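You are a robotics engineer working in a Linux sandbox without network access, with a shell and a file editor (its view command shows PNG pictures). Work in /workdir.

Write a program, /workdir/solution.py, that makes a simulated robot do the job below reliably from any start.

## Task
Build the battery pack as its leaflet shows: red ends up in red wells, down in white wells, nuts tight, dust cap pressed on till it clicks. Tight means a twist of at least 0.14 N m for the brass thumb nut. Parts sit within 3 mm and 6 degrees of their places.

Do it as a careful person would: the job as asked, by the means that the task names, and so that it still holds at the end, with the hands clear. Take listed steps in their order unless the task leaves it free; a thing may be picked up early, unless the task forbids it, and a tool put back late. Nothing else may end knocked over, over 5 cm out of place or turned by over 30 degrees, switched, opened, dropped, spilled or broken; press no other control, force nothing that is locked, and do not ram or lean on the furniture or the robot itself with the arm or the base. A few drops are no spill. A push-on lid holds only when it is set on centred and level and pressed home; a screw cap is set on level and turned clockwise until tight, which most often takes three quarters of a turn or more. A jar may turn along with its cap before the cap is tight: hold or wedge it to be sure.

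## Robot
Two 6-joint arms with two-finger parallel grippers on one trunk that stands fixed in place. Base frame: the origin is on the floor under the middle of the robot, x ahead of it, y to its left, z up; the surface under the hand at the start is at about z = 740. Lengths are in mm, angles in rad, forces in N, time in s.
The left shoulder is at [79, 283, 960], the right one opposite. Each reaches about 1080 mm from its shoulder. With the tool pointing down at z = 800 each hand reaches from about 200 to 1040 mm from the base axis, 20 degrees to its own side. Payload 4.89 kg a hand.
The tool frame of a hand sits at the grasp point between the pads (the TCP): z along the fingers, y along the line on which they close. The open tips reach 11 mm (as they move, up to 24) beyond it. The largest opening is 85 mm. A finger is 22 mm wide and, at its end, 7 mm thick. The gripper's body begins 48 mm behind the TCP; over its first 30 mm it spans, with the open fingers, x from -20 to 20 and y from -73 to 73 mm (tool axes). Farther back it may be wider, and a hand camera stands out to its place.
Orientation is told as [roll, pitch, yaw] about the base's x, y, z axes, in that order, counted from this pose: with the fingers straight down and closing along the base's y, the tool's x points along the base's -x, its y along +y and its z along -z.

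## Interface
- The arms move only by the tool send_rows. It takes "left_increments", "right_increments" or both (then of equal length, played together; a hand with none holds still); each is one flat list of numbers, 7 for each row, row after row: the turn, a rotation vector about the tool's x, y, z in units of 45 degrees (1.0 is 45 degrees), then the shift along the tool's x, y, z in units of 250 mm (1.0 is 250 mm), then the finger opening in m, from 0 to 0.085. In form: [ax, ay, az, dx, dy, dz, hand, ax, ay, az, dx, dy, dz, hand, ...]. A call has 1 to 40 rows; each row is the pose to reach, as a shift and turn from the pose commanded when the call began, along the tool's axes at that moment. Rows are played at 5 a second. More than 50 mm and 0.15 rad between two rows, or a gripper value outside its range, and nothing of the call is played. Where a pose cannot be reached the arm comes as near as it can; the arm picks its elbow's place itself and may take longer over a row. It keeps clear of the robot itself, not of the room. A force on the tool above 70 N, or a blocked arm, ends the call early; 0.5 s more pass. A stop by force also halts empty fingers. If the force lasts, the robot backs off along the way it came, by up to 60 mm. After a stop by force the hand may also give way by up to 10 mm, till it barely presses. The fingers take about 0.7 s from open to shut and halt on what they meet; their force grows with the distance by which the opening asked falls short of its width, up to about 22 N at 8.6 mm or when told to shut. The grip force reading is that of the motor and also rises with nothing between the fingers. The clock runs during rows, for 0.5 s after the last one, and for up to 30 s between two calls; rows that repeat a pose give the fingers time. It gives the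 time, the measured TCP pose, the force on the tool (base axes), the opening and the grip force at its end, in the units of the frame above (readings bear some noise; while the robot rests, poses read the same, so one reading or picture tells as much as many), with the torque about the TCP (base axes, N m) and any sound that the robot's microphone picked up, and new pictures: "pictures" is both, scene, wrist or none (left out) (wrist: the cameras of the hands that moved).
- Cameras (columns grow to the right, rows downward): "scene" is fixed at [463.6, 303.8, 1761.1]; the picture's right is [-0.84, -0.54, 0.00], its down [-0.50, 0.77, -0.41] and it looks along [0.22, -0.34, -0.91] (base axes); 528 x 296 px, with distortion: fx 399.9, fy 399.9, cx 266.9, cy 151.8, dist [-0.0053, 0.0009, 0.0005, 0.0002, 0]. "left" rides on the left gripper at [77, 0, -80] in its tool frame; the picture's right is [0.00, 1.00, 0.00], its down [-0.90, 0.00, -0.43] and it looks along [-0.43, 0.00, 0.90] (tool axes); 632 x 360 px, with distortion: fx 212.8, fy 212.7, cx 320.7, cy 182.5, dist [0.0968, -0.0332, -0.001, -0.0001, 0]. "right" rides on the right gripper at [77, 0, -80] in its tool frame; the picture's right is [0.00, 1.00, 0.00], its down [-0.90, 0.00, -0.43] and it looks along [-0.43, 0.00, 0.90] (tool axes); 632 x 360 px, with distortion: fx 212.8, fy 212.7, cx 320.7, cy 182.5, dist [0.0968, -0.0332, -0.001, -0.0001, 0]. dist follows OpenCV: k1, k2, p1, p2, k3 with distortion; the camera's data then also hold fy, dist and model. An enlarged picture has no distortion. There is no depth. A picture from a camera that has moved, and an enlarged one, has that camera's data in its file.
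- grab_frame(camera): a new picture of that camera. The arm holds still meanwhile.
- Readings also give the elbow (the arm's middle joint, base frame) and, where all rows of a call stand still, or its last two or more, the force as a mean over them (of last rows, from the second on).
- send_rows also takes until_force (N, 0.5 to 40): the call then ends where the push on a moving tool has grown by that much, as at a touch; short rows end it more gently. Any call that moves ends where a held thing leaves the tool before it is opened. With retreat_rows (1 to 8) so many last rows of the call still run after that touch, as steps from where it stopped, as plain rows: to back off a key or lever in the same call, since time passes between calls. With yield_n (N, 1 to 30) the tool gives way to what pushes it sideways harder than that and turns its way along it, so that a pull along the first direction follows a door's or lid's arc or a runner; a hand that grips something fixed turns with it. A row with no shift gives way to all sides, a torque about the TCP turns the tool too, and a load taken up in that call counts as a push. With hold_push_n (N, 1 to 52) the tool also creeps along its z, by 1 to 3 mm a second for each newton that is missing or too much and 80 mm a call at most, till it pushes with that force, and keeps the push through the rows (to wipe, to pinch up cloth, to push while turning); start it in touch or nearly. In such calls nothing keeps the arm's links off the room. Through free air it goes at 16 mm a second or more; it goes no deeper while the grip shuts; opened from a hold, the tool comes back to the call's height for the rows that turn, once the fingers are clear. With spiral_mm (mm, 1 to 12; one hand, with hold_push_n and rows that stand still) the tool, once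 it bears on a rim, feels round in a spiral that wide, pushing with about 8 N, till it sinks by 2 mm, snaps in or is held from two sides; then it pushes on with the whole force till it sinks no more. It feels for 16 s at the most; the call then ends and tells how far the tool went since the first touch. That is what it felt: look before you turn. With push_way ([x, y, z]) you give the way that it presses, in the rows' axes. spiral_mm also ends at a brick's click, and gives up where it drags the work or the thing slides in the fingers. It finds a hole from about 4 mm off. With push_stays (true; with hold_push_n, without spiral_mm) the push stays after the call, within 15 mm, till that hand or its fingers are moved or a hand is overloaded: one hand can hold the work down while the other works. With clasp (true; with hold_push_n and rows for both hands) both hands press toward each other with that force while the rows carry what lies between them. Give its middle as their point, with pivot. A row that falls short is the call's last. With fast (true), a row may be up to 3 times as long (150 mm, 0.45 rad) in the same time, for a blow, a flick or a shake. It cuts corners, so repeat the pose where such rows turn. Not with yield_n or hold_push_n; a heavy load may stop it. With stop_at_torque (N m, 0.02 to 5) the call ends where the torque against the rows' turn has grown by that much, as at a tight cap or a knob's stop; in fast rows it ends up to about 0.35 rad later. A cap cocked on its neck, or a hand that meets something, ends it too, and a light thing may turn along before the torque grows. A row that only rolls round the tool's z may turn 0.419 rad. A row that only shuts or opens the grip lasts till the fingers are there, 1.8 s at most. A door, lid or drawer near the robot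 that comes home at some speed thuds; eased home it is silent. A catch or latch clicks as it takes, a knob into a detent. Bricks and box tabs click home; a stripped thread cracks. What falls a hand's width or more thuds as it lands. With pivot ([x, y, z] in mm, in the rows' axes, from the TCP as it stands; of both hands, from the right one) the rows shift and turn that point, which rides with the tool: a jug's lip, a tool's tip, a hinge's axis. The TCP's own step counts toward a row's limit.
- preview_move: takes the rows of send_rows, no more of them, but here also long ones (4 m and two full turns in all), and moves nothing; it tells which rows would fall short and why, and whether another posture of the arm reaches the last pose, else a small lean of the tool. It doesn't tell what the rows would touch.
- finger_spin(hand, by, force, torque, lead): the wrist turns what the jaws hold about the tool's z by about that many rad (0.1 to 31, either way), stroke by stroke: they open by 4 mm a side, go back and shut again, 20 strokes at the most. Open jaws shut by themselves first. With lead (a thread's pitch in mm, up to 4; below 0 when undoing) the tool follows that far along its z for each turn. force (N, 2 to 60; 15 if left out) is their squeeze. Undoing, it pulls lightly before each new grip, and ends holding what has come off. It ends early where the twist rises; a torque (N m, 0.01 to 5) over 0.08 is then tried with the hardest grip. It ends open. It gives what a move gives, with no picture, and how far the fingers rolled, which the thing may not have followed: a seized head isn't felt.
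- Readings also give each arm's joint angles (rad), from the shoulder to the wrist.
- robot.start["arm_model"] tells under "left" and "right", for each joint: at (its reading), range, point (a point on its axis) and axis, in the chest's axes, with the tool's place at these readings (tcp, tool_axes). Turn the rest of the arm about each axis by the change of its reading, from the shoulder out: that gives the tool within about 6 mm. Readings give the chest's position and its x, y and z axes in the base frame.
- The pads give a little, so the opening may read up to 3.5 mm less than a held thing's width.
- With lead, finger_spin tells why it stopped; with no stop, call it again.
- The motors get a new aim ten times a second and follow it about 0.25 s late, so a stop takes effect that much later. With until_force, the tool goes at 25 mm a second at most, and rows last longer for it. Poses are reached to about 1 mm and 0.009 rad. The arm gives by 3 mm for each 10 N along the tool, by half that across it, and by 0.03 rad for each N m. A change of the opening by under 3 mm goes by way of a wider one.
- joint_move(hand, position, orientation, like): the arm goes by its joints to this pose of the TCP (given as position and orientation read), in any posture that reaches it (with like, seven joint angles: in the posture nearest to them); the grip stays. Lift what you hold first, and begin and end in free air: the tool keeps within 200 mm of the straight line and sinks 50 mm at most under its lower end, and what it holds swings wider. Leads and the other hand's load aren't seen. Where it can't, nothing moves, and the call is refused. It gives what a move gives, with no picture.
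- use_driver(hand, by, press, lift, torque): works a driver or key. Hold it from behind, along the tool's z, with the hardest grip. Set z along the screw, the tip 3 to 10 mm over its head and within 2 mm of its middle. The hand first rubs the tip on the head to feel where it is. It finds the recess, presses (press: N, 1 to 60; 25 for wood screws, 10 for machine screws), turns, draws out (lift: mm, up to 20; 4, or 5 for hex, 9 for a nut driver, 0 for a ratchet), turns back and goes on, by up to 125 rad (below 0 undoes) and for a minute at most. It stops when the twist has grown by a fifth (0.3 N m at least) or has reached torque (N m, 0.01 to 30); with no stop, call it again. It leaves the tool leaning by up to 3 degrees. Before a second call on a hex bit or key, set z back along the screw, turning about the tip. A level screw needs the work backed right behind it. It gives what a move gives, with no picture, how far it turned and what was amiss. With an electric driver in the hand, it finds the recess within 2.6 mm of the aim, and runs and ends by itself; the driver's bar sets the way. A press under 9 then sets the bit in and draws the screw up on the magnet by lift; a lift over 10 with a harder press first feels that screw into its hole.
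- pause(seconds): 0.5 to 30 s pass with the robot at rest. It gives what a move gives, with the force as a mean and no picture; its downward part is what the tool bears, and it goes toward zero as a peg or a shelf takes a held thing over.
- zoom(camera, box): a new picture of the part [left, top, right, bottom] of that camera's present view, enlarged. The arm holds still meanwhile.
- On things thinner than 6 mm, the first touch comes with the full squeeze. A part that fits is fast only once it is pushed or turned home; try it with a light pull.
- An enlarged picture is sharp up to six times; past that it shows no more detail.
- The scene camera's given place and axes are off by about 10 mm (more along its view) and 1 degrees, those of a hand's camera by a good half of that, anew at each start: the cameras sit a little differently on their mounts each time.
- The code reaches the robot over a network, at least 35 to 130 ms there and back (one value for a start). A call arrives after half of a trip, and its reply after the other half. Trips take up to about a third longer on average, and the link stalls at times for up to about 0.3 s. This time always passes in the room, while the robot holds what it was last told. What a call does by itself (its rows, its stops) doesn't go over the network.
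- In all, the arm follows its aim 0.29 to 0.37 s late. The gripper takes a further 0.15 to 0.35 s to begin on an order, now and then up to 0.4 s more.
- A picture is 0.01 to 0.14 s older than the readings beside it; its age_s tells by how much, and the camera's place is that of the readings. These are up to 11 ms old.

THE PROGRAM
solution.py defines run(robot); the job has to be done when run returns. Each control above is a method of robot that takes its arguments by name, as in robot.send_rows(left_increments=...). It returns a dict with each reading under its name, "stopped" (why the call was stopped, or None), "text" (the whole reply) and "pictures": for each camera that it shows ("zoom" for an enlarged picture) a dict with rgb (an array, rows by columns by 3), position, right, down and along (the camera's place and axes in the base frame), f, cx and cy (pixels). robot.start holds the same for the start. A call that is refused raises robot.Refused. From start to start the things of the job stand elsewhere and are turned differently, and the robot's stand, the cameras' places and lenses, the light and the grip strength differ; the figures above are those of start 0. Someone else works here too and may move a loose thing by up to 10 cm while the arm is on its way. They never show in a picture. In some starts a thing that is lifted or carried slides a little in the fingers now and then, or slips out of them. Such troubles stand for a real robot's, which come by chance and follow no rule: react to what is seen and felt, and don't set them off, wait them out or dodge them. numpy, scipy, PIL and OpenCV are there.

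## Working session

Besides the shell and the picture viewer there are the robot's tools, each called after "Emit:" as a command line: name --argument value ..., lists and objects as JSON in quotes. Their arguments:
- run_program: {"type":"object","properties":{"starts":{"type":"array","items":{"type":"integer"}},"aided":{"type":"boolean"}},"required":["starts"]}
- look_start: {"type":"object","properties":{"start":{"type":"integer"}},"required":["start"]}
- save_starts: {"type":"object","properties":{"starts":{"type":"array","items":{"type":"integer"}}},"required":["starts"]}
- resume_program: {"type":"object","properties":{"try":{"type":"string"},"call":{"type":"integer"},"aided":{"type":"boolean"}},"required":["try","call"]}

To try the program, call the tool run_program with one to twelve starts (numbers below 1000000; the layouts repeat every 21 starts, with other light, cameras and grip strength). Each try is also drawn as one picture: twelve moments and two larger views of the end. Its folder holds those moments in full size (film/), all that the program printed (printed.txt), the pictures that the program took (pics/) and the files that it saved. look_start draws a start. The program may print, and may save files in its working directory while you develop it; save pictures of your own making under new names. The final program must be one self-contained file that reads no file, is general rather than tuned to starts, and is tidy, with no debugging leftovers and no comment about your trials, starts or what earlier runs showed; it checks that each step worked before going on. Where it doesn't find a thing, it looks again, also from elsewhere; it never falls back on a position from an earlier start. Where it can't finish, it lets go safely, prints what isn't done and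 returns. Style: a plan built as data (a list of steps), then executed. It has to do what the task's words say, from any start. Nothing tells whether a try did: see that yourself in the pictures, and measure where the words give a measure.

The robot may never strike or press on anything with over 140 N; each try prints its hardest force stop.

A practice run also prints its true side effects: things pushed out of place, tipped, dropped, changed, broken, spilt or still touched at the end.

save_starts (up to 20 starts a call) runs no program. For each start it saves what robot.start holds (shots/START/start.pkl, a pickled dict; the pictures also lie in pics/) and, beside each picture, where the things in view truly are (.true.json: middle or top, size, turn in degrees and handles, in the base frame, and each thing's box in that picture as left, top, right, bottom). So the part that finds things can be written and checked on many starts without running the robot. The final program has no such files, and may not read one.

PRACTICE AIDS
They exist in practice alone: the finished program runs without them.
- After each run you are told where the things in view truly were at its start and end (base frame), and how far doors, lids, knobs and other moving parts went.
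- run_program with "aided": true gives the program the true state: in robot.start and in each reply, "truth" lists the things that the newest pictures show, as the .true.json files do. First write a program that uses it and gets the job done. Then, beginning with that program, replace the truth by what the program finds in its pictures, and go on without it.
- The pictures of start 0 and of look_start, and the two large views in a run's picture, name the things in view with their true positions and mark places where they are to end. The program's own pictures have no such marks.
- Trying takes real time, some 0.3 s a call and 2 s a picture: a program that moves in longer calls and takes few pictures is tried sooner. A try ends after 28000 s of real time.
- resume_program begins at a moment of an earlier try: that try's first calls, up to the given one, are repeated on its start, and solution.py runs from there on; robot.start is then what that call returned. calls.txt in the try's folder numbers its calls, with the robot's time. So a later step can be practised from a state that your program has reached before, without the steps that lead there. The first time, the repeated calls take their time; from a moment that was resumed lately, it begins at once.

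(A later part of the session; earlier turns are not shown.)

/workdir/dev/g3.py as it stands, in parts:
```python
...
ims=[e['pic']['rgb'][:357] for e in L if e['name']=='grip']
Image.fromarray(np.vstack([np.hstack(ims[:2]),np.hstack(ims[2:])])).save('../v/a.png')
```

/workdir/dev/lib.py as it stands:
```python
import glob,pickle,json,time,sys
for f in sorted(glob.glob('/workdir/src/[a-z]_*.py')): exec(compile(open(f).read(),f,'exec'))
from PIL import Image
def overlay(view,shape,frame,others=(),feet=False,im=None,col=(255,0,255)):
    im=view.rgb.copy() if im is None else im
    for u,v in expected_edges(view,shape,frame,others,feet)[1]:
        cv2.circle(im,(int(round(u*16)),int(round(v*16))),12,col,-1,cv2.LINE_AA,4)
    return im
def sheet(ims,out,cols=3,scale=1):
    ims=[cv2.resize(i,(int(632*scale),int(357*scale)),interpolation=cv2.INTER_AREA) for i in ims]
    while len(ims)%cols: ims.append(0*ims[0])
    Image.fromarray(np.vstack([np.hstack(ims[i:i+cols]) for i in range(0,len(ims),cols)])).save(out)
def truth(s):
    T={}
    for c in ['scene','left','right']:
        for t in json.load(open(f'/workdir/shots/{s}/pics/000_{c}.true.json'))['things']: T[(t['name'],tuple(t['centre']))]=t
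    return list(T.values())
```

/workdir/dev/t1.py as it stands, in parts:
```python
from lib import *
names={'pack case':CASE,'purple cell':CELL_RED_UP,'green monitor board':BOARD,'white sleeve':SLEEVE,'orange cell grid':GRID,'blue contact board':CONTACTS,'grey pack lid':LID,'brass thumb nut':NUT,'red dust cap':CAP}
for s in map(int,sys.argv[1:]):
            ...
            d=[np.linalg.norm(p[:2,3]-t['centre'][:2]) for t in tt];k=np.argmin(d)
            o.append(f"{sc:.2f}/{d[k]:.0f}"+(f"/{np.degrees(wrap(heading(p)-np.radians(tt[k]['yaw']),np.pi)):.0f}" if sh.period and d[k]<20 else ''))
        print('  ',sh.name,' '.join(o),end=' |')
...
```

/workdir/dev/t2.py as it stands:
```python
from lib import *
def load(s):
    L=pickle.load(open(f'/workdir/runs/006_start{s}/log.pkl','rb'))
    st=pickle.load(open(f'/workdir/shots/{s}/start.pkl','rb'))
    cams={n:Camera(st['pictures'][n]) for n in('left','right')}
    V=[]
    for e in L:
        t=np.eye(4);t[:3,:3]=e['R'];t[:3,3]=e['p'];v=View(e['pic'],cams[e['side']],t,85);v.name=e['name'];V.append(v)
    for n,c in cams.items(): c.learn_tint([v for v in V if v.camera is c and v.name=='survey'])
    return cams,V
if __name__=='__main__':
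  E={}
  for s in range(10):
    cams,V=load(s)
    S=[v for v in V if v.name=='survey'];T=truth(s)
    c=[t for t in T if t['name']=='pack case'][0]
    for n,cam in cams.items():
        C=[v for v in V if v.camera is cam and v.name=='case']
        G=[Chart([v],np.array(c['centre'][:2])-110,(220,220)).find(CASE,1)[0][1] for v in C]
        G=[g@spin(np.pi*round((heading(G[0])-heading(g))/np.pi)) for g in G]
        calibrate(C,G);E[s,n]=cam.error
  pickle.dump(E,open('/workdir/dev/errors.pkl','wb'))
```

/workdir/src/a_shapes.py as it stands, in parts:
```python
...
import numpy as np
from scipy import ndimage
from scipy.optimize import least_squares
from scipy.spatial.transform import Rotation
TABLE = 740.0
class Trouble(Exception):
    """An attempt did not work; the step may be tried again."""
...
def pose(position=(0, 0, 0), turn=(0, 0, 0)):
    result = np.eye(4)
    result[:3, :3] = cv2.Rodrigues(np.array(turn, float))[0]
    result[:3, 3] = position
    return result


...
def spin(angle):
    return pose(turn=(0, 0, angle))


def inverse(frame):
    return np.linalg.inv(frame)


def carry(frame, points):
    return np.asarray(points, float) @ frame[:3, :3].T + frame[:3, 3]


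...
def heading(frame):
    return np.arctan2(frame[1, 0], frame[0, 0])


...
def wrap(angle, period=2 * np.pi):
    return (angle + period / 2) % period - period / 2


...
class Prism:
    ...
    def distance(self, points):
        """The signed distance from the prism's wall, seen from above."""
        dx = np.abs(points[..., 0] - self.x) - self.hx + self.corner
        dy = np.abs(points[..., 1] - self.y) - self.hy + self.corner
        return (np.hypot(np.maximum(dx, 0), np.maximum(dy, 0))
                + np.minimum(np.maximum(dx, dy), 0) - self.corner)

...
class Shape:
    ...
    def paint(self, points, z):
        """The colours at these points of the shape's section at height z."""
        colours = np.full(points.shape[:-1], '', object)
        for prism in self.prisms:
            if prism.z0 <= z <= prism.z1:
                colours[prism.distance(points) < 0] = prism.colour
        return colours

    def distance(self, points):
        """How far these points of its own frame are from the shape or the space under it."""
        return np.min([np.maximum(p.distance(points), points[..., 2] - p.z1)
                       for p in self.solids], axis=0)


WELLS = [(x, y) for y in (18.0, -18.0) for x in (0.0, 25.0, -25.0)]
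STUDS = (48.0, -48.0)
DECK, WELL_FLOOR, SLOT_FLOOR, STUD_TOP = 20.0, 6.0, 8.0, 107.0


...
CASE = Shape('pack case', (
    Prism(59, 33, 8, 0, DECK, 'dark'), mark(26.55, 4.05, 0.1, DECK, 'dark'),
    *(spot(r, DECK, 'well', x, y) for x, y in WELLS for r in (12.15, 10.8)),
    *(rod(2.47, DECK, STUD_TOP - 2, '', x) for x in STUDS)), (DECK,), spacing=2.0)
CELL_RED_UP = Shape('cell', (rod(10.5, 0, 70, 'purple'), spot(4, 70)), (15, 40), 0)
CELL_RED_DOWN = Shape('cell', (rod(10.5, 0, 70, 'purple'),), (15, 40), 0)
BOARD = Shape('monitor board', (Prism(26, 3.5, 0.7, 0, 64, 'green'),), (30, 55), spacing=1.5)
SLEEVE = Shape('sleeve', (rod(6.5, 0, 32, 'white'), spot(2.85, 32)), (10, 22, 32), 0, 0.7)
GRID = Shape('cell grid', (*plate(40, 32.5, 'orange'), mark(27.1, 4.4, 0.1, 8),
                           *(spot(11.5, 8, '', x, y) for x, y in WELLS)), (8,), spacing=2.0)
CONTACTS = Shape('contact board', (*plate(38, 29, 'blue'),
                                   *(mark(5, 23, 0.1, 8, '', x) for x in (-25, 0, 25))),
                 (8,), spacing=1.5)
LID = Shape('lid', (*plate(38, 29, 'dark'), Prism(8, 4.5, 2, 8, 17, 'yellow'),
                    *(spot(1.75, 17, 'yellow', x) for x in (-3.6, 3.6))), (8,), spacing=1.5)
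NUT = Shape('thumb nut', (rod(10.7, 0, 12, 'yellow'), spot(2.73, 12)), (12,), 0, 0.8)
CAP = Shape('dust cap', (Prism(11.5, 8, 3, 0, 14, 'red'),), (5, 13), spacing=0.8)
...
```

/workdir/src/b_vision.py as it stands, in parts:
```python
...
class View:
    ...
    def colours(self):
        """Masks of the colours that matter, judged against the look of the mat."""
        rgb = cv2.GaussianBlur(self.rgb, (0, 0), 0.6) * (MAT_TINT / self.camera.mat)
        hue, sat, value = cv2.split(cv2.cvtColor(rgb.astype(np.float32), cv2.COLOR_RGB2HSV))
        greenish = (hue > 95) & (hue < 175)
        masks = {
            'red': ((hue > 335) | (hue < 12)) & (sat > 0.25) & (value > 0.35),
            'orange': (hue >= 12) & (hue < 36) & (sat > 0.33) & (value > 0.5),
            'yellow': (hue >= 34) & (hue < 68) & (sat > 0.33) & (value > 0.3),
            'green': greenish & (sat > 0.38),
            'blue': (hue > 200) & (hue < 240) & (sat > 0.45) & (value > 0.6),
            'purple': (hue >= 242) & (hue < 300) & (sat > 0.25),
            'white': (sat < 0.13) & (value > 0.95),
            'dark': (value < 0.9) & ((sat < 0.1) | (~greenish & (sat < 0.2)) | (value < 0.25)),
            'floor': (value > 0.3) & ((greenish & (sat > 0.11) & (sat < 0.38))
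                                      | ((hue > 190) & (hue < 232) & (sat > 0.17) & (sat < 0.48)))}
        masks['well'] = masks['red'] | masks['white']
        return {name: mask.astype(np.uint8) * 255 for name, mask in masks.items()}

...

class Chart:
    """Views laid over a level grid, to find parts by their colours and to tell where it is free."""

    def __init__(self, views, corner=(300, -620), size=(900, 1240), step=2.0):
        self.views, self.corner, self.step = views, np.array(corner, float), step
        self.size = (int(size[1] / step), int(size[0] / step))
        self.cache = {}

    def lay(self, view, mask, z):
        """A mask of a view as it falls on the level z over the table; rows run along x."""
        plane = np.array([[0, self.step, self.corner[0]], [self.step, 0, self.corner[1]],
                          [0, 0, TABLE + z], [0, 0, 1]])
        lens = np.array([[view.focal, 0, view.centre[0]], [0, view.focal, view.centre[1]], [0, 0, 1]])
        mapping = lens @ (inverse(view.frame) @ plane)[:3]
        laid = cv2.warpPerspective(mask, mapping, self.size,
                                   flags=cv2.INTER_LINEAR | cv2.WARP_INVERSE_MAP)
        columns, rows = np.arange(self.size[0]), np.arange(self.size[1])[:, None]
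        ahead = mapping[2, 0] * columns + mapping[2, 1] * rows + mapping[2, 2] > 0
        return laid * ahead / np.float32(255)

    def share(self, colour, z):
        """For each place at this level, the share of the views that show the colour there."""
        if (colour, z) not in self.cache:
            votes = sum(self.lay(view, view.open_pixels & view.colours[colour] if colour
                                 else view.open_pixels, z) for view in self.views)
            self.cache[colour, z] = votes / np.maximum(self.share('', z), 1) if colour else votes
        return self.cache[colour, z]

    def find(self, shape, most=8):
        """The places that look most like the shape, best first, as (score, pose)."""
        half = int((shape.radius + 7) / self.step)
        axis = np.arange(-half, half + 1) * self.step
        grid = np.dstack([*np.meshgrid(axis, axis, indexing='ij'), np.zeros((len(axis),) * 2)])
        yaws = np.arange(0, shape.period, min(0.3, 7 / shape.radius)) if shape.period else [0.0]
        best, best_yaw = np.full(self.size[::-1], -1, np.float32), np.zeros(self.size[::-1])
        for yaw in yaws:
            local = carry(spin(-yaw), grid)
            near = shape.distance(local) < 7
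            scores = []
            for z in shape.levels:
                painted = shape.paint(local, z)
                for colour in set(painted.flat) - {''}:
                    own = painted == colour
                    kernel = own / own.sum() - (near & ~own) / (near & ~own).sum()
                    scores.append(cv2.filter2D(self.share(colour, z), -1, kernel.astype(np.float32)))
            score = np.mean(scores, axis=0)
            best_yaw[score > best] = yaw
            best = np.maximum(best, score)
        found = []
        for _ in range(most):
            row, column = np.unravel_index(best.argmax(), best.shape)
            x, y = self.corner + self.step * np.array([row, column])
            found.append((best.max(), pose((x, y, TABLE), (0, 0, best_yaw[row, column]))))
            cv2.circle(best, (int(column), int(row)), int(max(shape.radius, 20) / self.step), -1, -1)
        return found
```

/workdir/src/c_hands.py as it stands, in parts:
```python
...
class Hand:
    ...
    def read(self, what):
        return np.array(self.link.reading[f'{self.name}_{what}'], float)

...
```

```bash
cd /workdir && python3 - <<'E'
p='/workdir/src/b_vision.py'
s=open(p).read()
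i=s.index('class Chart:')
s=s[:i]+'''class Chart:
    """Views laid over a level grid, to find parts by their colours and to tell where it is free."""

    def __init__(self, views, middle, half, step=2.0):
        self.views, self.step = views, step
        self.corner = np.array(middle, float) - half
        self.shape = tuple((np.ones(2) * half * 2 / step).astype(int))
        self.places = self.corner + step * np.moveaxis(np.indices(self.shape), 0, -1)
        self.cache = {}

    def lay(self, view, mask, z):
        """A mask of a view as it falls on the level z over the table; rows run along x."""
        plane = np.array([[0, self.step, self.corner[0]], [self.step, 0, self.corner[1]],
                          [0, 0, TABLE + z], [0, 0, 1]])
        lens = np.array([[view.focal, 0, view.centre[0]], [0, view.focal, view.centre[1]], [0, 0, 1]])
        mapping = lens @ (inverse(view.frame) @ plane)[:3]
        laid = cv2.warpPerspective(mask, mapping, self.shape[::-1],
                                   flags=cv2.INTER_LINEAR | cv2.WARP_INVERSE_MAP)
        rows, columns = np.ogrid[:self.shape[0], :self.shape[1]]
        ahead = mapping[2, 0] * columns + mapping[2, 1] * rows + mapping[2, 2] > 0
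        return laid * ahead / np.float32(255)

    def share(self, colour, z):
        """For each place at this level, the share of the views that show the colour there."""
        if (colour, z) not in self.cache:
            votes = sum(self.lay(view, view.open_pixels & view.colours[colour] if colour
                                 else view.open_pixels, z) for view in self.views)
            self.cache[colour, z] = votes / np.maximum(self.share('', z), 1) if colour else votes
        return self.cache[colour, z]

    def seen_through(self, colours, z):
        """Where, at this level, some view looks through to one of these colours."""
        found = np.zeros(self.shape, bool)
        for view in self.views:
            mask = np.bitwise_or.reduce([view.colours[colour] for colour in colours])
            mask = cv2.erode(mask & view.open_pixels, np.ones((3, 3), np.uint8))
            found |= self.lay(view, mask, z) > 0.6
        return found

    def opened(self, mask, size):
        """The mask without what is narrower than size."""
        square = np.ones((int(size / self.step) | 1,) * 2, np.uint8)
        return cv2.morphologyEx(mask.astype(np.uint8), cv2.MORPH_OPEN, square) > 0

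    def mat(self):
        """Where the green mat lies."""
        green = self.opened(self.share('mat', 0) > 0.5, 40).astype(np.uint8)
        outlines = cv2.findContours(green, cv2.RETR_EXTERNAL, cv2.CHAIN_APPROX_SIMPLE)[0]
        if not outlines:
            raise Trouble('the green mat is not in view')
        left, top, width, height = cv2.boundingRect(max(outlines, key=cv2.contourArea))
        green[:] = 0
        green[top:top + height, left:left + width] = 1
        return green > 0

    def relief(self):
        """How high things stand at each place, and where the leaning leaflets are."""
        covered = ~self.seen_through(['floor'], 0)
        leaflets = self.opened(covered, 150) & (self.places[..., 0] > 550)
        standing = self.opened(covered, 28) | ~self.seen_through(['floor', 'white'], 0)
        heights = np.zeros(self.shape)
        for z in range(10, 120, 10):
            heights[standing] = z
            standing &= ~self.seen_through(['floor'] if z < 20 else ['floor', 'white'], z)
        depth = np.zeros(self.shape[1])
        for row, leaning in zip(heights, leaflets):
            depth = (depth + self.step) * leaning
            row[leaning] = np.minimum(LEAFLET_SLOPE * depth, LEAFLET_TOP)[leaning]
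        return heights, leaflets

    def find(self, shape, most, allowed=True):
        """The places that look most like the shape, best first, as (score, pose)."""
        half = int((shape.radius + 7) / self.step)
        axis = np.arange(-half, half + 1) * self.step
        grid = np.dstack([*np.meshgrid(axis, axis, indexing='ij'), np.zeros((len(axis),) * 2)])
        yaws = np.arange(0, shape.period, min(0.2, 7 / shape.radius)) if shape.period else [0.0]
        best, best_yaw = np.full(self.shape, -1, np.float32), np.zeros(self.shape)
        for yaw in yaws:
            local = carry(spin(-yaw), grid)
            near = shape.distance(local) < 7
            scores = []
            for z in shape.levels:
                painted = shape.paint(local, z)
                for colour in set(painted.flat) - {''}:
                    own = painted == colour
                    kernel = own / own.sum() - (near & ~own) / (near & ~own).sum()
                    scores.append(cv2.filter2D(self.share(colour, z), -1, kernel.astype(np.float32)))
            score = np.mean(scores, axis=0)
            best_yaw[score > best] = yaw
            best = np.maximum(best, score)
        best = np.where(allowed, best, -1)
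        found = []
        for _ in range(most):
            at = np.unravel_index(best.argmax(), best.shape)
            found.append((best[at], pose((*self.places[at], TABLE), (0, 0, best_yaw[at]))))
            best[np.linalg.norm(self.places - self.places[at], axis=2) < max(shape.radius, 20)] = -1
        return found
'''
s=s.replace('''            'floor': (value > 0.3) & ((greenish & (sat > 0.11) & (sat < 0.38))
                                      | ((hue > 190) & (hue < 232) & (sat > 0.17) & (sat < 0.48)))}
        masks['well'] = masks['red'] | masks['white']
''','''            'mat': greenish & (sat > 0.11) & (sat < 0.38) & (value > 0.3)}
        masks['floor'] = masks['mat'] | ((hue > 190) & (hue < 232) & (sat > 0.17) & (sat < 0.48)
                                         & (value > 0.3))
        masks['well'] = masks['red'] | masks['white']
''')
open(p,'w').write(s)
p='/workdir/src/a_shapes.py'
s=open(p).read()
s=s.replace("STUDS = (48.0, -48.0)\n","STUDS = (48.0, -48.0)\nLEAFLET_SLOPE, LEAFLET_TOP = 2.2, 285.0\n")
open(p,'w').write(s)
E
cat > dev/t3.py <<'E'
from t2 import *
E=pickle.load(open('errors.pkl','rb'))
names={'pack case':CASE,'orange cell grid':GRID,'blue contact board':CONTACTS,'grey pack lid':LID,'green monitor board':BOARD,'purple cell':CELL_RED_UP,'red dust cap':CAP,'brass thumb nut':NUT,'white sleeve':SLEEVE}
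ims=[]
for s in map(int,sys.argv[1:]):
    cams,V=load(s);T=truth(s)
    for n,c in cams.items(): c.error=E[s,n]
    S=[v for v in V if v.name=='survey']
    t0=time.time()
    wide=Chart(S,(730,0),np.array((430,700)),4.0)
    H,Lf=wide.relief();M=wide.mat()
    print(s,'relief',round(time.time()-t0,1),wide.places[M].min(0),wide.places[M].max(0),end=' ')
    im=cv2.applyColorMap(np.clip(np.sqrt(H)*15,0,255).astype(np.uint8),cv2.COLORMAP_JET)[...,::-1].copy()
    im[~M]=im[~M]*0.7
    ims.append(cv2.resize(im[::-1,::-1],None,fx=1.8,fy=1.8,interpolation=cv2.INTER_NEAREST))
    lo,hi=wide.places[M].min(0),wide.places[M].max(0)
    ch=Chart(S,(lo+hi)/2,(hi-lo)/2+40)
    idx=np.round((ch.places-wide.corner)/4).astype(int)
    allowed=~Lf[idx[...,0].clip(0,Lf.shape[0]-1),idx[...,1].clip(0,Lf.shape[1]-1)]
    for n,sh in names.items():
        tt=[t for t in T if t['name']==n];o=[]
        F=ch.find(sh,len(tt)+1,allowed)
        for sc,p in F:
            d=[np.linalg.norm(p[:2,3]-t['centre'][:2]) for t in tt];k=np.argmin(d)
            o.append(f"{sc:.2f}/{d[k]:.0f}"+(f"/{np.degrees(wrap(heading(p)-np.radians(tt[k]['yaw']),np.pi)):.0f}" if sh.period and d[k]<20 else ''))
        for sc,p in F[:-1]:
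            allowed&=sh.distance(carry(inverse(p),np.dstack([ch.places,np.full(ch.shape,TABLE)])))>6
        print(sh.name[-5:],' '.join(o),end=' |')
    print(round(time.time()-t0,1))
while len(ims)%3: ims.append(0*ims[0])
Image.fromarray(np.vstack([np.hstack(ims[i:i+3]) for i in range(0,len(ims),3)])).save('../v/a.png')
E
cd dev && python3 t3.py 0 1 2 3 4 6 7 8 9
```

```text
0 relief 0.3 [ 364. -372.] [1064.  308.]  case 0.55/2/-2 0.28/214 | grid 0.66/2/-1 0.19/60 |board 0.76/2/1 0.10/57 |lid 0.81/1/2 0.48/284 |board 0.29/9/-26 0.20/29 |cell 0.45/4 0.39/1 0.38/2 0.35/3 0.21/1 0.19/4 0.13/177 |t cap 0.72/1/1 0.26/380 |b nut 0.78/2 0.58/1 0.16/176 |leeve 0.46/2 0.43/1 0.32/166 |11.3
1 relief 0.5 [ 376. -372.] [1072.  308.]  case 0.51/1/-2 0.26/192 | grid 0.72/2/1 0.20/62 |board 0.63/2/4 0.10/62 |lid 0.79/1/-0 0.48/265 |board 0.36/3/1 0.27/25 |cell 0.41/4 0.41/1 0.38/3 0.35/2 0.32/2 0.30/1 0.15/142 |t cap 0.75/0/8 0.16/397 |b nut 0.73/2 0.72/2 0.16/291 |leeve 0.44/2 0.43/1 0.42/582 |11.5
2 relief 0.4 [ 368. -372.] [1068.  308.]  case 0.56/1/2 0.26/213 | grid 0.68/2/-1 0.20/59 |board 0.78/1/-1 0.10/57 |lid 0.80/1/3 0.48/150 |board 0.28/11/-27 0.18/23 |cell 0.50/3 0.48/5 0.38/1 0.37/1 0.31/3 0.30/4 0.15/36 |t cap 0.77/0/-6 0.30/735 |b nut 0.80/1 0.73/1 0.15/113 |leeve 0.48/1 0.45/0 0.43/441 |11.3
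3 relief 0.3 [ 356. -324.] [980. 356.]  case 0.54/1/-0 0.26/227 | grid 0.69/1/3 0.20/62 |board 0.68/1/-2 0.09/57 |lid 0.82/1/2 0.48/319 |board 0.29/4/4 0.17/22 |cell 0.38/1 0.36/2 0.35/3 0.35/1 0.29/2 0.26/5 0.20/99 |t cap 0.80/1/-6 0.31/645 |b nut 0.73/1 0.71/2 0.13/308 |leeve 0.52/1 0.49/1 0.41/556 |10.5
4 relief 0.3 [ 372. -272.] [1064.  408.]  case 0.54/1/-2 0.20/279 | grid 0.70/1/-3 0.21/60 |board 0.68/0/-3 0.10/59 |lid 0.80/1/-2 0.35/445 |board 0.39/1/3 0.21/27 |cell 0.38/2 0.37/1 0.36/3 0.36/1 0.27/5 0.18/6 0.12/16 |t cap 0.76/1/1 0.11/566 |b nut 0.54/0 0.50/1 0.07/451 |leeve 0.48/312 0.47/1 0.41/1 |11.4
6 relief 0.3 [ 372. -372.] [1072.  304.]  case 0.56/1/-1 0.17/255 | grid 0.68/2/-0 0.20/61 |board 0.64/1/-0 0.09/57 |lid 0.80/1/1 0.48/246 |board 0.30/3/-7 0.18/26 |cell 0.43/3 0.38/2 0.32/4 0.31/0 0.28/4 0.24/4 0.12/17 |t cap 0.72/1/-3 0.21/223 |b nut 0.77/2 0.69/3 0.20/175 |leeve 0.49/1 0.40/194 0.39/295 |11.2
7 relief 0.3 [ 368. -420.] [1032.  256.]  case 0.59/1/3 0.23/468 | grid 0.74/1/0 0.21/60 |board 0.73/1/-2 0.10/59 |lid 0.81/1/-1 0.48/155 |board 0.26/6/4 0.16/26 |cell 0.37/1 0.35/0 0.34/3 0.33/2 0.27/1 0.18/5 0.10/15 |t cap 0.70/0/4 0.20/298 |b nut 0.73/2 0.62/1 0.17/304 |leeve 0.50/2 0.43/1 0.28/499 |10.5
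8 relief 0.3 [ 456. -272.] [1060.  408.]  case 0.56/1/3 0.25/178 | grid 0.64/1/3 0.20/60 |board 0.75/1/3 0.10/78 |lid 0.65/1/-0 0.48/314 |board 0.28/12/-36 0.18/25 |cell 0.46/3 0.36/3 0.35/4 0.32/9 0.29/9 0.28/6 0.19/34 |t cap 0.73/1/2 0.37/232 |b nut 0.75/2 0.75/1 0.05/115 |leeve 0.45/0 0.41/536 0.41/373 |9.9
9 relief 0.3 [ 372. -420.] [1032.  256.]  case 0.63/1/0 0.19/493 | grid 0.57/4/-2 0.19/62 |board 0.45/1/-2 0.09/77 |lid 0.79/2/-2 0.48/134 |board 0.26/1/-3 0.15/27 |cell 0.41/2 0.39/1 0.36/1 0.34/5 0.33/3 0.27/1 0.12/22 |t cap 0.77/2/2 0.12/288 |b nut 0.82/1 0.74/4 0.14/181 |leeve 0.51/2 0.47/746 0.35/735 |9.4
```

View /workdir/v/a.png

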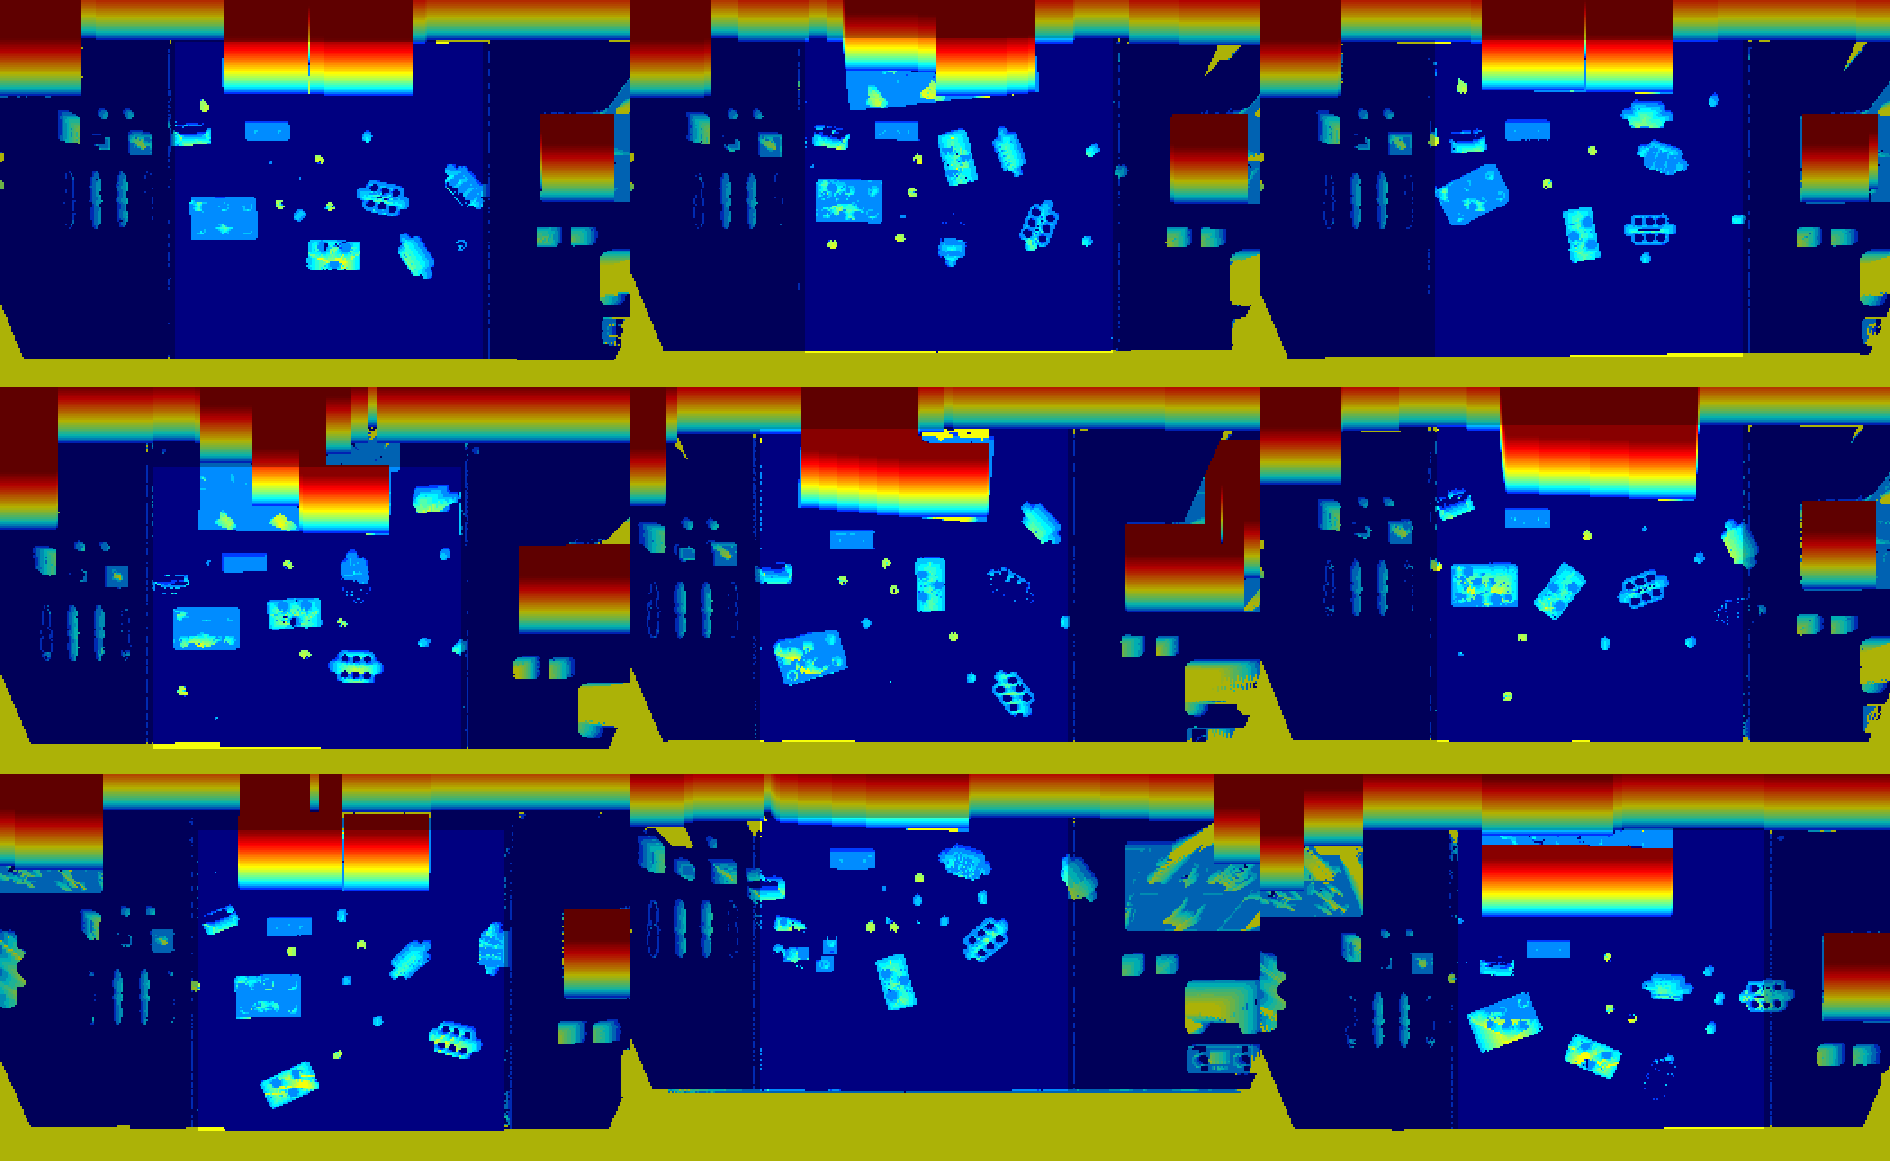

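```bash
cd /workdir && python3 - <<'E'
p='/workdir/src/b_vision.py'
s=open(p).read()
s=s.replace('''        covered = ~self.seen_through(['floor'], 0)
        leaflets = self.opened(covered, 150) & (self.places[..., 0] > 550)
        standing = self.opened(covered, 28) | ~self.seen_through(['floor', 'white'], 0)
''','''        covered = ~self.opened(self.share('floor', 0) > 0.45, 24)
        leaflets = self.opened(covered, 170) & (self.places[..., 0] > 550)
        standing = self.opened(self.share('floor', 0) < 0.4, 28) | ~self.seen_through(['floor', 'white'], 0)
''')
s=s.replace('''                    kernel = own / own.sum() - (near & ~own) / (near & ~own).sum()
                    scores.append(cv2.filter2D(self.share(colour, z), -1, kernel.astype(np.float32)))
''','''                    kernel = own / own.sum() - (near & ~own) / (near & ~own).sum()
                    scores.append(cv2.filter2D(self.share(colour, z) ** 2, -1, np.float32(kernel)))
''')
open(p,'w').write(s)
E
cd dev && python3 t3.py 0 1 2 3 4 6 7 8 9; python3 -m cProfile -s tottime t3.py 5 | head -20; python3 t3.py 0 1 2 3 4 6 7 8 9 >/dev/null
```

```text
0 relief 0.3 [ 364. -372.] [1064.  308.]  case 0.52/2/-2 0.26/217 | grid 0.70/2/-1 0.20/60 |board 0.74/2/1 0.10/60 |lid 0.81/1/2 0.48/284 |board 0.29/3/-3 0.13/29 |cell 0.44/4 0.35/1 0.34/2 0.29/3 0.09/1 0.09/4 0.04/37 |t cap 0.82/1/1 0.13/380 |b nut 0.82/2 0.46/1 0.02/170 |leeve 0.44/2 0.40/1 0.36/237 |9.6
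1 relief 0.3 [ 376. -372.] [1072.  308.]  case 0.47/1/-2 0.18/257 | grid 0.78/2/1 0.21/62 |board 0.55/2/4 0.10/62 |lid 0.78/1/-0 0.48/265 |board 0.36/3/1 0.18/25 |cell 0.39/1 0.37/4 0.34/3 0.30/2 0.22/1 0.21/2 0.03/21 |t cap 0.82/0/8 0.04/380 |b nut 0.80/2 0.79/2 0.01/126 |leeve 0.48/1 0.43/582 0.40/2 |10.8
2 relief 0.4 [ 368. -372.] [1068.  308.]  case 0.52/1/2 0.24/246 | grid 0.70/2/-1 0.21/59 |board 0.79/1/-1 0.10/76 |lid 0.79/1/3 0.48/321 |board 0.27/4/-4 0.15/28 |cell 0.57/1 0.43/5 0.35/1 0.32/1 0.21/1 0.20/4 0.07/36 |t cap 0.83/0/-6 0.15/737 |b nut 0.84/1 0.80/1 0.01/109 |leeve 0.46/441 0.44/1 0.42/0 |10.4
3 relief 0.3 [ 356. -324.] [980. 356.]  case 0.47/1/-0 0.22/156 | grid 0.72/1/3 0.21/62 |board 0.63/1/-2 0.10/57 |lid 0.80/1/2 0.48/319 |board 0.28/2/4 0.15/28 |cell 0.32/1 0.29/2 0.26/3 0.25/1 0.18/2 0.13/5 0.05/22 |t cap 0.83/1/-6 0.16/645 |b nut 0.80/1 0.77/2 0.02/214 |leeve 0.49/1 0.47/1 0.38/556 |9.8
4 relief 0.3 [ 372. -272.] [1064.  408.]  case 0.50/1/-2 0.19/180 | grid 0.71/1/-3 0.21/62 |board 0.60/0/-3 0.10/61 |lid 0.78/1/-2 0.26/445 |board 0.44/1/3 0.20/27 |cell 0.32/0 0.30/3 0.29/1 0.29/1 0.14/5 0.08/6 0.06/31 |t cap 0.84/1/1 0.02/569 |b nut 0.38/2 0.38/1 0.02/88 |leeve 0.48/312 0.40/304 0.38/1 |9.9
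6 relief 0.2 [ 372. -372.] [1072.  304.]  case 0.52/1/-1 0.17/243 | grid 0.77/2/-0 0.22/61 |board 0.53/1/-0 0.08/60 |lid 0.82/1/1 0.48/246 |board 0.31/3/-7 0.13/26 |cell 0.39/1 0.31/2 0.26/4 0.21/0 0.17/4 0.15/3 0.05/17 |t cap 0.81/1/5 0.07/223 |b nut 0.83/2 0.77/3 0.04/175 |leeve 0.43/1 0.43/295 0.38/196 |9.2
7 relief 0.2 [ 368. -420.] [1032.  256.]  case 0.55/1/3 0.17/451 | grid 0.78/1/0 0.22/60 |board 0.72/1/-2 0.10/61 |lid 0.78/1/-1 0.48/155 |board 0.29/4/4 0.14/26 |cell 0.32/1 0.29/0 0.25/3 0.25/1 0.18/1 0.06/5 0.04/15 |t cap 0.81/0/4 0.07/298 |b nut 0.78/2 0.59/1 0.01/239 |leeve 0.50/2 0.39/1 0.28/501 |9.3
8 relief 0.3 [ 456. -272.] [1060.  408.]  case 0.52/1/3 0.20/323 | grid 0.70/1/3 0.21/60 |board 0.73/3/3 0.10/78 |lid 0.67/1/-0 0.48/356 |board 0.29/13/-36 0.20/25 |cell 0.48/3 0.31/9 0.28/3 0.27/4 0.18/6 0.16/6 0.12/34 |t cap 0.81/1/2 0.26/233 |b nut 0.83/2 0.81/1 0.02/138 |leeve 0.42/2 0.41/536 0.40/373 |9.6
9 relief 0.3 [ 372. -420.] [1032.  256.]  case 0.58/1/0 0.18/339 | grid 0.62/4/-2 0.20/63 |board 0.29/1/-2 0.09/58 |lid 0.75/1/-2 0.48/134 |board 0.22/1/-3 0.12/25 |cell 0.36/2 0.32/2 0.28/1 0.27/1 0.27/3 0.17/1 0.03/26 |t cap 0.84/2/2 0.03/226 |b nut 0.86/1 0.79/4 0.05/288 |leeve 0.58/2 0.47/746 0.40/2 |9.9
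5 relief 0.4 [ 372. -424.] [1076.  256.]  case 0.54/1/1 0.19/160 | grid 0.62/0/2 0.21/59 |board 0.40/3/1 0.06/61 |lid 0.76/2/4 0.48/133 |board 0.34/4/-3 0.16/28 |cell 0.38/2 0.27/3 0.16/1 0.15/1 0.14/1 0.14/0 0.03/21 |t cap 0.82/1/1 0.07/304 |b nut 0.83/2 0.81/1 0.05/87 |leeve 0.55/3 0.46/581 0.43/2 |9.9
         687211 function calls (668436 primitive calls) in 10.951 seconds

   Ordered by: internal time

   ncalls  tottime  percall  cumtime  percall filename:lineno(function)
      238    8.129    0.034    8.129    0.034 {filter2D}
      344    0.348    0.001    0.348    0.001 {warpPerspective}
     1509    0.263    0.000    0.263    0.000 a_shapes.py:98(distance)
        9    0.198    0.022    9.202    1.022 b_vision.py:348(find)
      344    0.153    0.000    0.556    0.002 b_vision.py:288(lay)
      226    0.151    0.001    0.152    0.001 a_shapes.py:46(carry)
     1351    0.084    0.000    0.084    0.000 {method 'reduce' of 'numpy.ufunc' objects}
    93/90    0.082    0.001    0.087    0.001 {built-in method _imp.create_dynamic}
      524    0.078    0.000    0.078    0.000 {built-in method marshal.loads}
      140    0.055    0.000    0.077    0.001 _linalg.py:2623(norm)
     1040    0.046    0.000    0.046    0.000 {method 'read' of '_io.BufferedReader' objects}
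        8    0.044    0.005    0.092    0.012 b_vision.py:95(colours)
      164    0.042    0.000    0.102    0.001 _methods.py:117(_mean)
        1    0.031    0.031    0.031    0.031 {method 'encode' of 'ImagingEncoder' objects}
```

View /workdir/v/a.png

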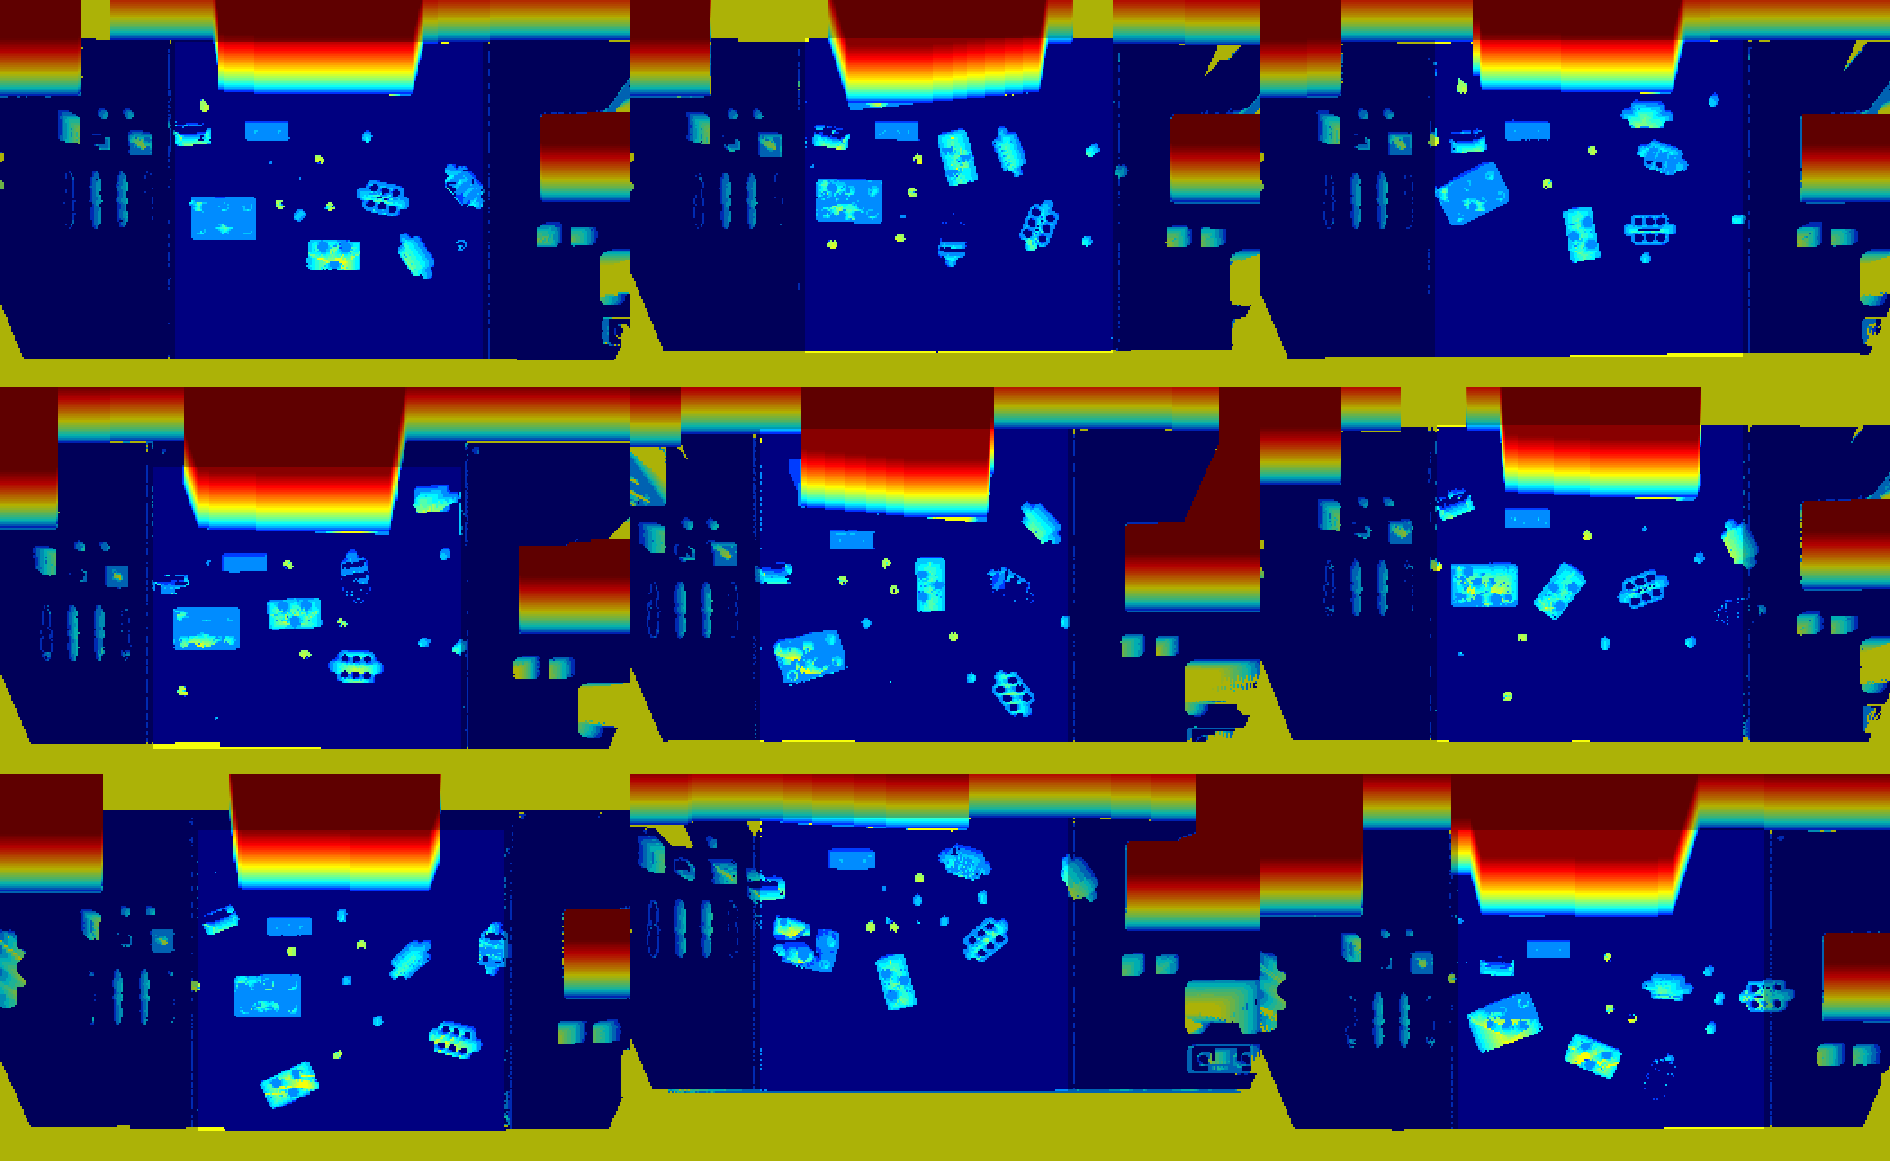

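```bash
cd /workdir && python3 - <<'E'
p='/workdir/src/b_vision.py'
s=open(p).read()
a=s.index("        half = int((shape.radius + 7) / self.step)")
b=s.index("        best = np.where(allowed, best, -1)")
s=s[:a]+'''        half = int((shape.radius + 7) / self.step)
        axis = np.arange(half, -half - 1, -1) * self.step
        grid = np.dstack([*np.meshgrid(axis, axis, indexing='ij'), np.zeros((len(axis),) * 2)])
        size = [fft.next_fast_len(length + 2 * half, True) for length in self.shape]
        layers = {(colour, z): fft.rfft2(self.share(colour, z) ** 1.5, size) for z in shape.levels
                  for colour in set(shape.paint(grid, z).flat) - {''}}
        best, best_yaw = np.full(self.shape, -1.0), np.zeros(self.shape)
        for yaw in np.arange(0, shape.period, min(0.2, 7 / shape.radius)) if shape.period else [0]:
            local = carry(spin(-yaw), grid)
            near, spectrum = shape.distance(local) < 7, 0
            for (colour, z), layer in layers.items():
                own = shape.paint(local, z) == colour
                kernel = own / own.sum() - (near & ~own) / (near & ~own).sum()
                spectrum = spectrum + layer * fft.rfft2(np.float32(kernel / len(layers)), size)
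            score = fft.irfft2(spectrum, size)[half:, half:][:self.shape[0], :self.shape[1]]
            best_yaw[score > best] = yaw
            best = np.maximum(best, score)
'''+s[b:]
open(p,'w').write(s)
p='/workdir/src/a_shapes.py'
s=open(p).read()
s=s.replace("from scipy import ndimage\n","from scipy import fft\n").replace("(15, 40), 0)","(28, 50), 0)")
open(p,'w').write(s)
E
cd dev && sed -i 's|o.append(f"{sc:.2f}/{d\[k\]:.0f}"+|o.append(f"{sc:.2f}/{d[k]:.0f}"+(str(p[:2,3].astype(int)) if sh is SLEEVE and d[k]>9 else "")+|' t3.py && python3 t3.py 0 1 2 3 4 5 6 7 8 9 | sed 's/.*|lid/lid/'; python3 - <<'E'
from t2 import *
def cm(v):
    im=np.zeros_like(v.rgb)
    for n,c in dict(floor=(90,110,150),mat=(90,140,100),dark=(50,50,50),white=(255,255,255),red=(255,0,0),orange=(255,128,0),yellow=(255,255,0),green=(0,200,0),blue=(0,0,255),purple=(160,0,255)).items(): im[v.colours[n]>0]=c
    return im
ims=[]
for s,k in ((8,1),(8,2),(4,1),(4,2),(6,5),(9,2)):
    cams,V=load(s);S=[v for v in V if v.name=='survey'];ims+=[S[k].rgb,cm(S[k])];print(S[k].camera.mat)
sheet(ims,'../v/a.png',4,0.78)
E
```

```text
lid 0.81/1/2 0.48/284 |board 0.29/3/-3 0.15/27 |cell 0.35/4 0.27/1 0.23/3 0.23/4 0.15/1 0.14/2 0.13/23 |t cap 0.79/1/1 0.18/380 |b nut 0.80/2 0.52/1 0.02/170 |leeve 0.46/2 0.42/1 0.34/237[634 266] |1.6
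lid 0.79/1/-0 0.48/251 |board 0.36/3/1 0.21/25 |cell 0.32/1 0.28/5 0.28/1 0.28/3 0.27/2 0.21/2 0.11/23 |t cap 0.79/0/8 0.08/380 |b nut 0.77/2 0.76/2 0.01/126 |leeve 0.47/1 0.43/582[1022 -378] 0.42/2 |1.6
lid 0.80/1/3 0.48/321 |board 0.26/4/-4 0.16/28 |cell 0.37/3 0.33/7 0.27/2 0.24/1 0.23/1 0.22/4 0.11/27 |t cap 0.81/0/-6 0.27/730 |b nut 0.83/1 0.77/1 0.02/109 |leeve 0.47/1 0.45/441[1024 -378] 0.44/0 |1.9
lid 0.81/1/2 0.48/319 |board 0.28/2/4 0.16/30 |cell 0.30/4 0.23/1 0.23/1 0.23/2 0.18/13 0.18/9 0.13/11 |t cap 0.82/1/-6 0.22/645 |b nut 0.77/1 0.75/2 0.04/214 |leeve 0.50/1 0.49/1 0.47/274[1010  364] |1.9
lid 0.79/1/-2 0.30/445 |board 0.42/1/3 0.21/27 |cell 0.25/1 0.24/2 0.24/1 0.23/6 0.19/1 0.12/4 0.09/23 |t cap 0.81/1/1 0.05/566 |b nut 0.45/0 0.44/1 0.02/88 |leeve 0.48/312[386 410] 0.42/1 0.39/304[410 410] |1.9
lid 0.77/2/4 0.48/133 |board 0.34/4/-3 0.19/28 |cell 0.28/2 0.23/2 0.21/3 0.20/2 0.16/1 0.12/6 0.11/16 |t cap 0.80/1/1 0.12/304 |b nut 0.81/2 0.78/1 0.10/87 |leeve 0.54/3 0.46/2 0.45/581[ 388 -426] |1.5
lid 0.81/1/1 0.48/246 |board 0.30/3/-7 0.14/26 |cell 0.26/2 0.26/0 0.25/3 0.23/2 0.22/5 0.17/5 0.08/15 |t cap 0.78/1/-3 0.12/223 |b nut 0.81/2 0.75/3 0.06/175 |leeve 0.46/1 0.41/295[1036 -378] 0.38/194[382 314] |1.4
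lid 0.80/1/-1 0.48/155 |board 0.28/4/4 0.15/24 |cell 0.30/3 0.26/1 0.25/2 0.25/1 0.21/1 0.09/11 0.05/32 |t cap 0.77/0/4 0.12/298 |b nut 0.76/2 0.62/1 0.01/239 |leeve 0.51/2 0.42/1 0.28/501[382 260] |1.5
lid 0.68/1/-0 0.48/314 |board 0.29/12/-36 0.19/25 |cell 0.36/3 0.35/1 0.21/22 0.21/4 0.18/1 0.15/10 0.12/42 |t cap 0.78/1/2 0.31/233 |b nut 0.80/2 0.79/1 0.03/136 |leeve 0.52/535[452 440] 0.43/2 0.40/373[452  44] |1.5
lid 0.77/2/-2 0.48/132 |board 0.24/1/-3 0.13/25 |cell 0.33/1 0.29/2 0.24/2 0.24/2 0.24/3 0.22/3 0.05/26 |t cap 0.82/2/2 0.05/595 |b nut 0.85/1 0.78/4 0.08/288 |leeve 0.56/2 0.47/746[ 386 -422] 0.38/2 |1.4
[140. 157. 138.]
[140. 157. 138.]
[120. 141. 124.]
[120. 141. 124.]
[104. 125. 111.]
[111. 131. 117.]
```

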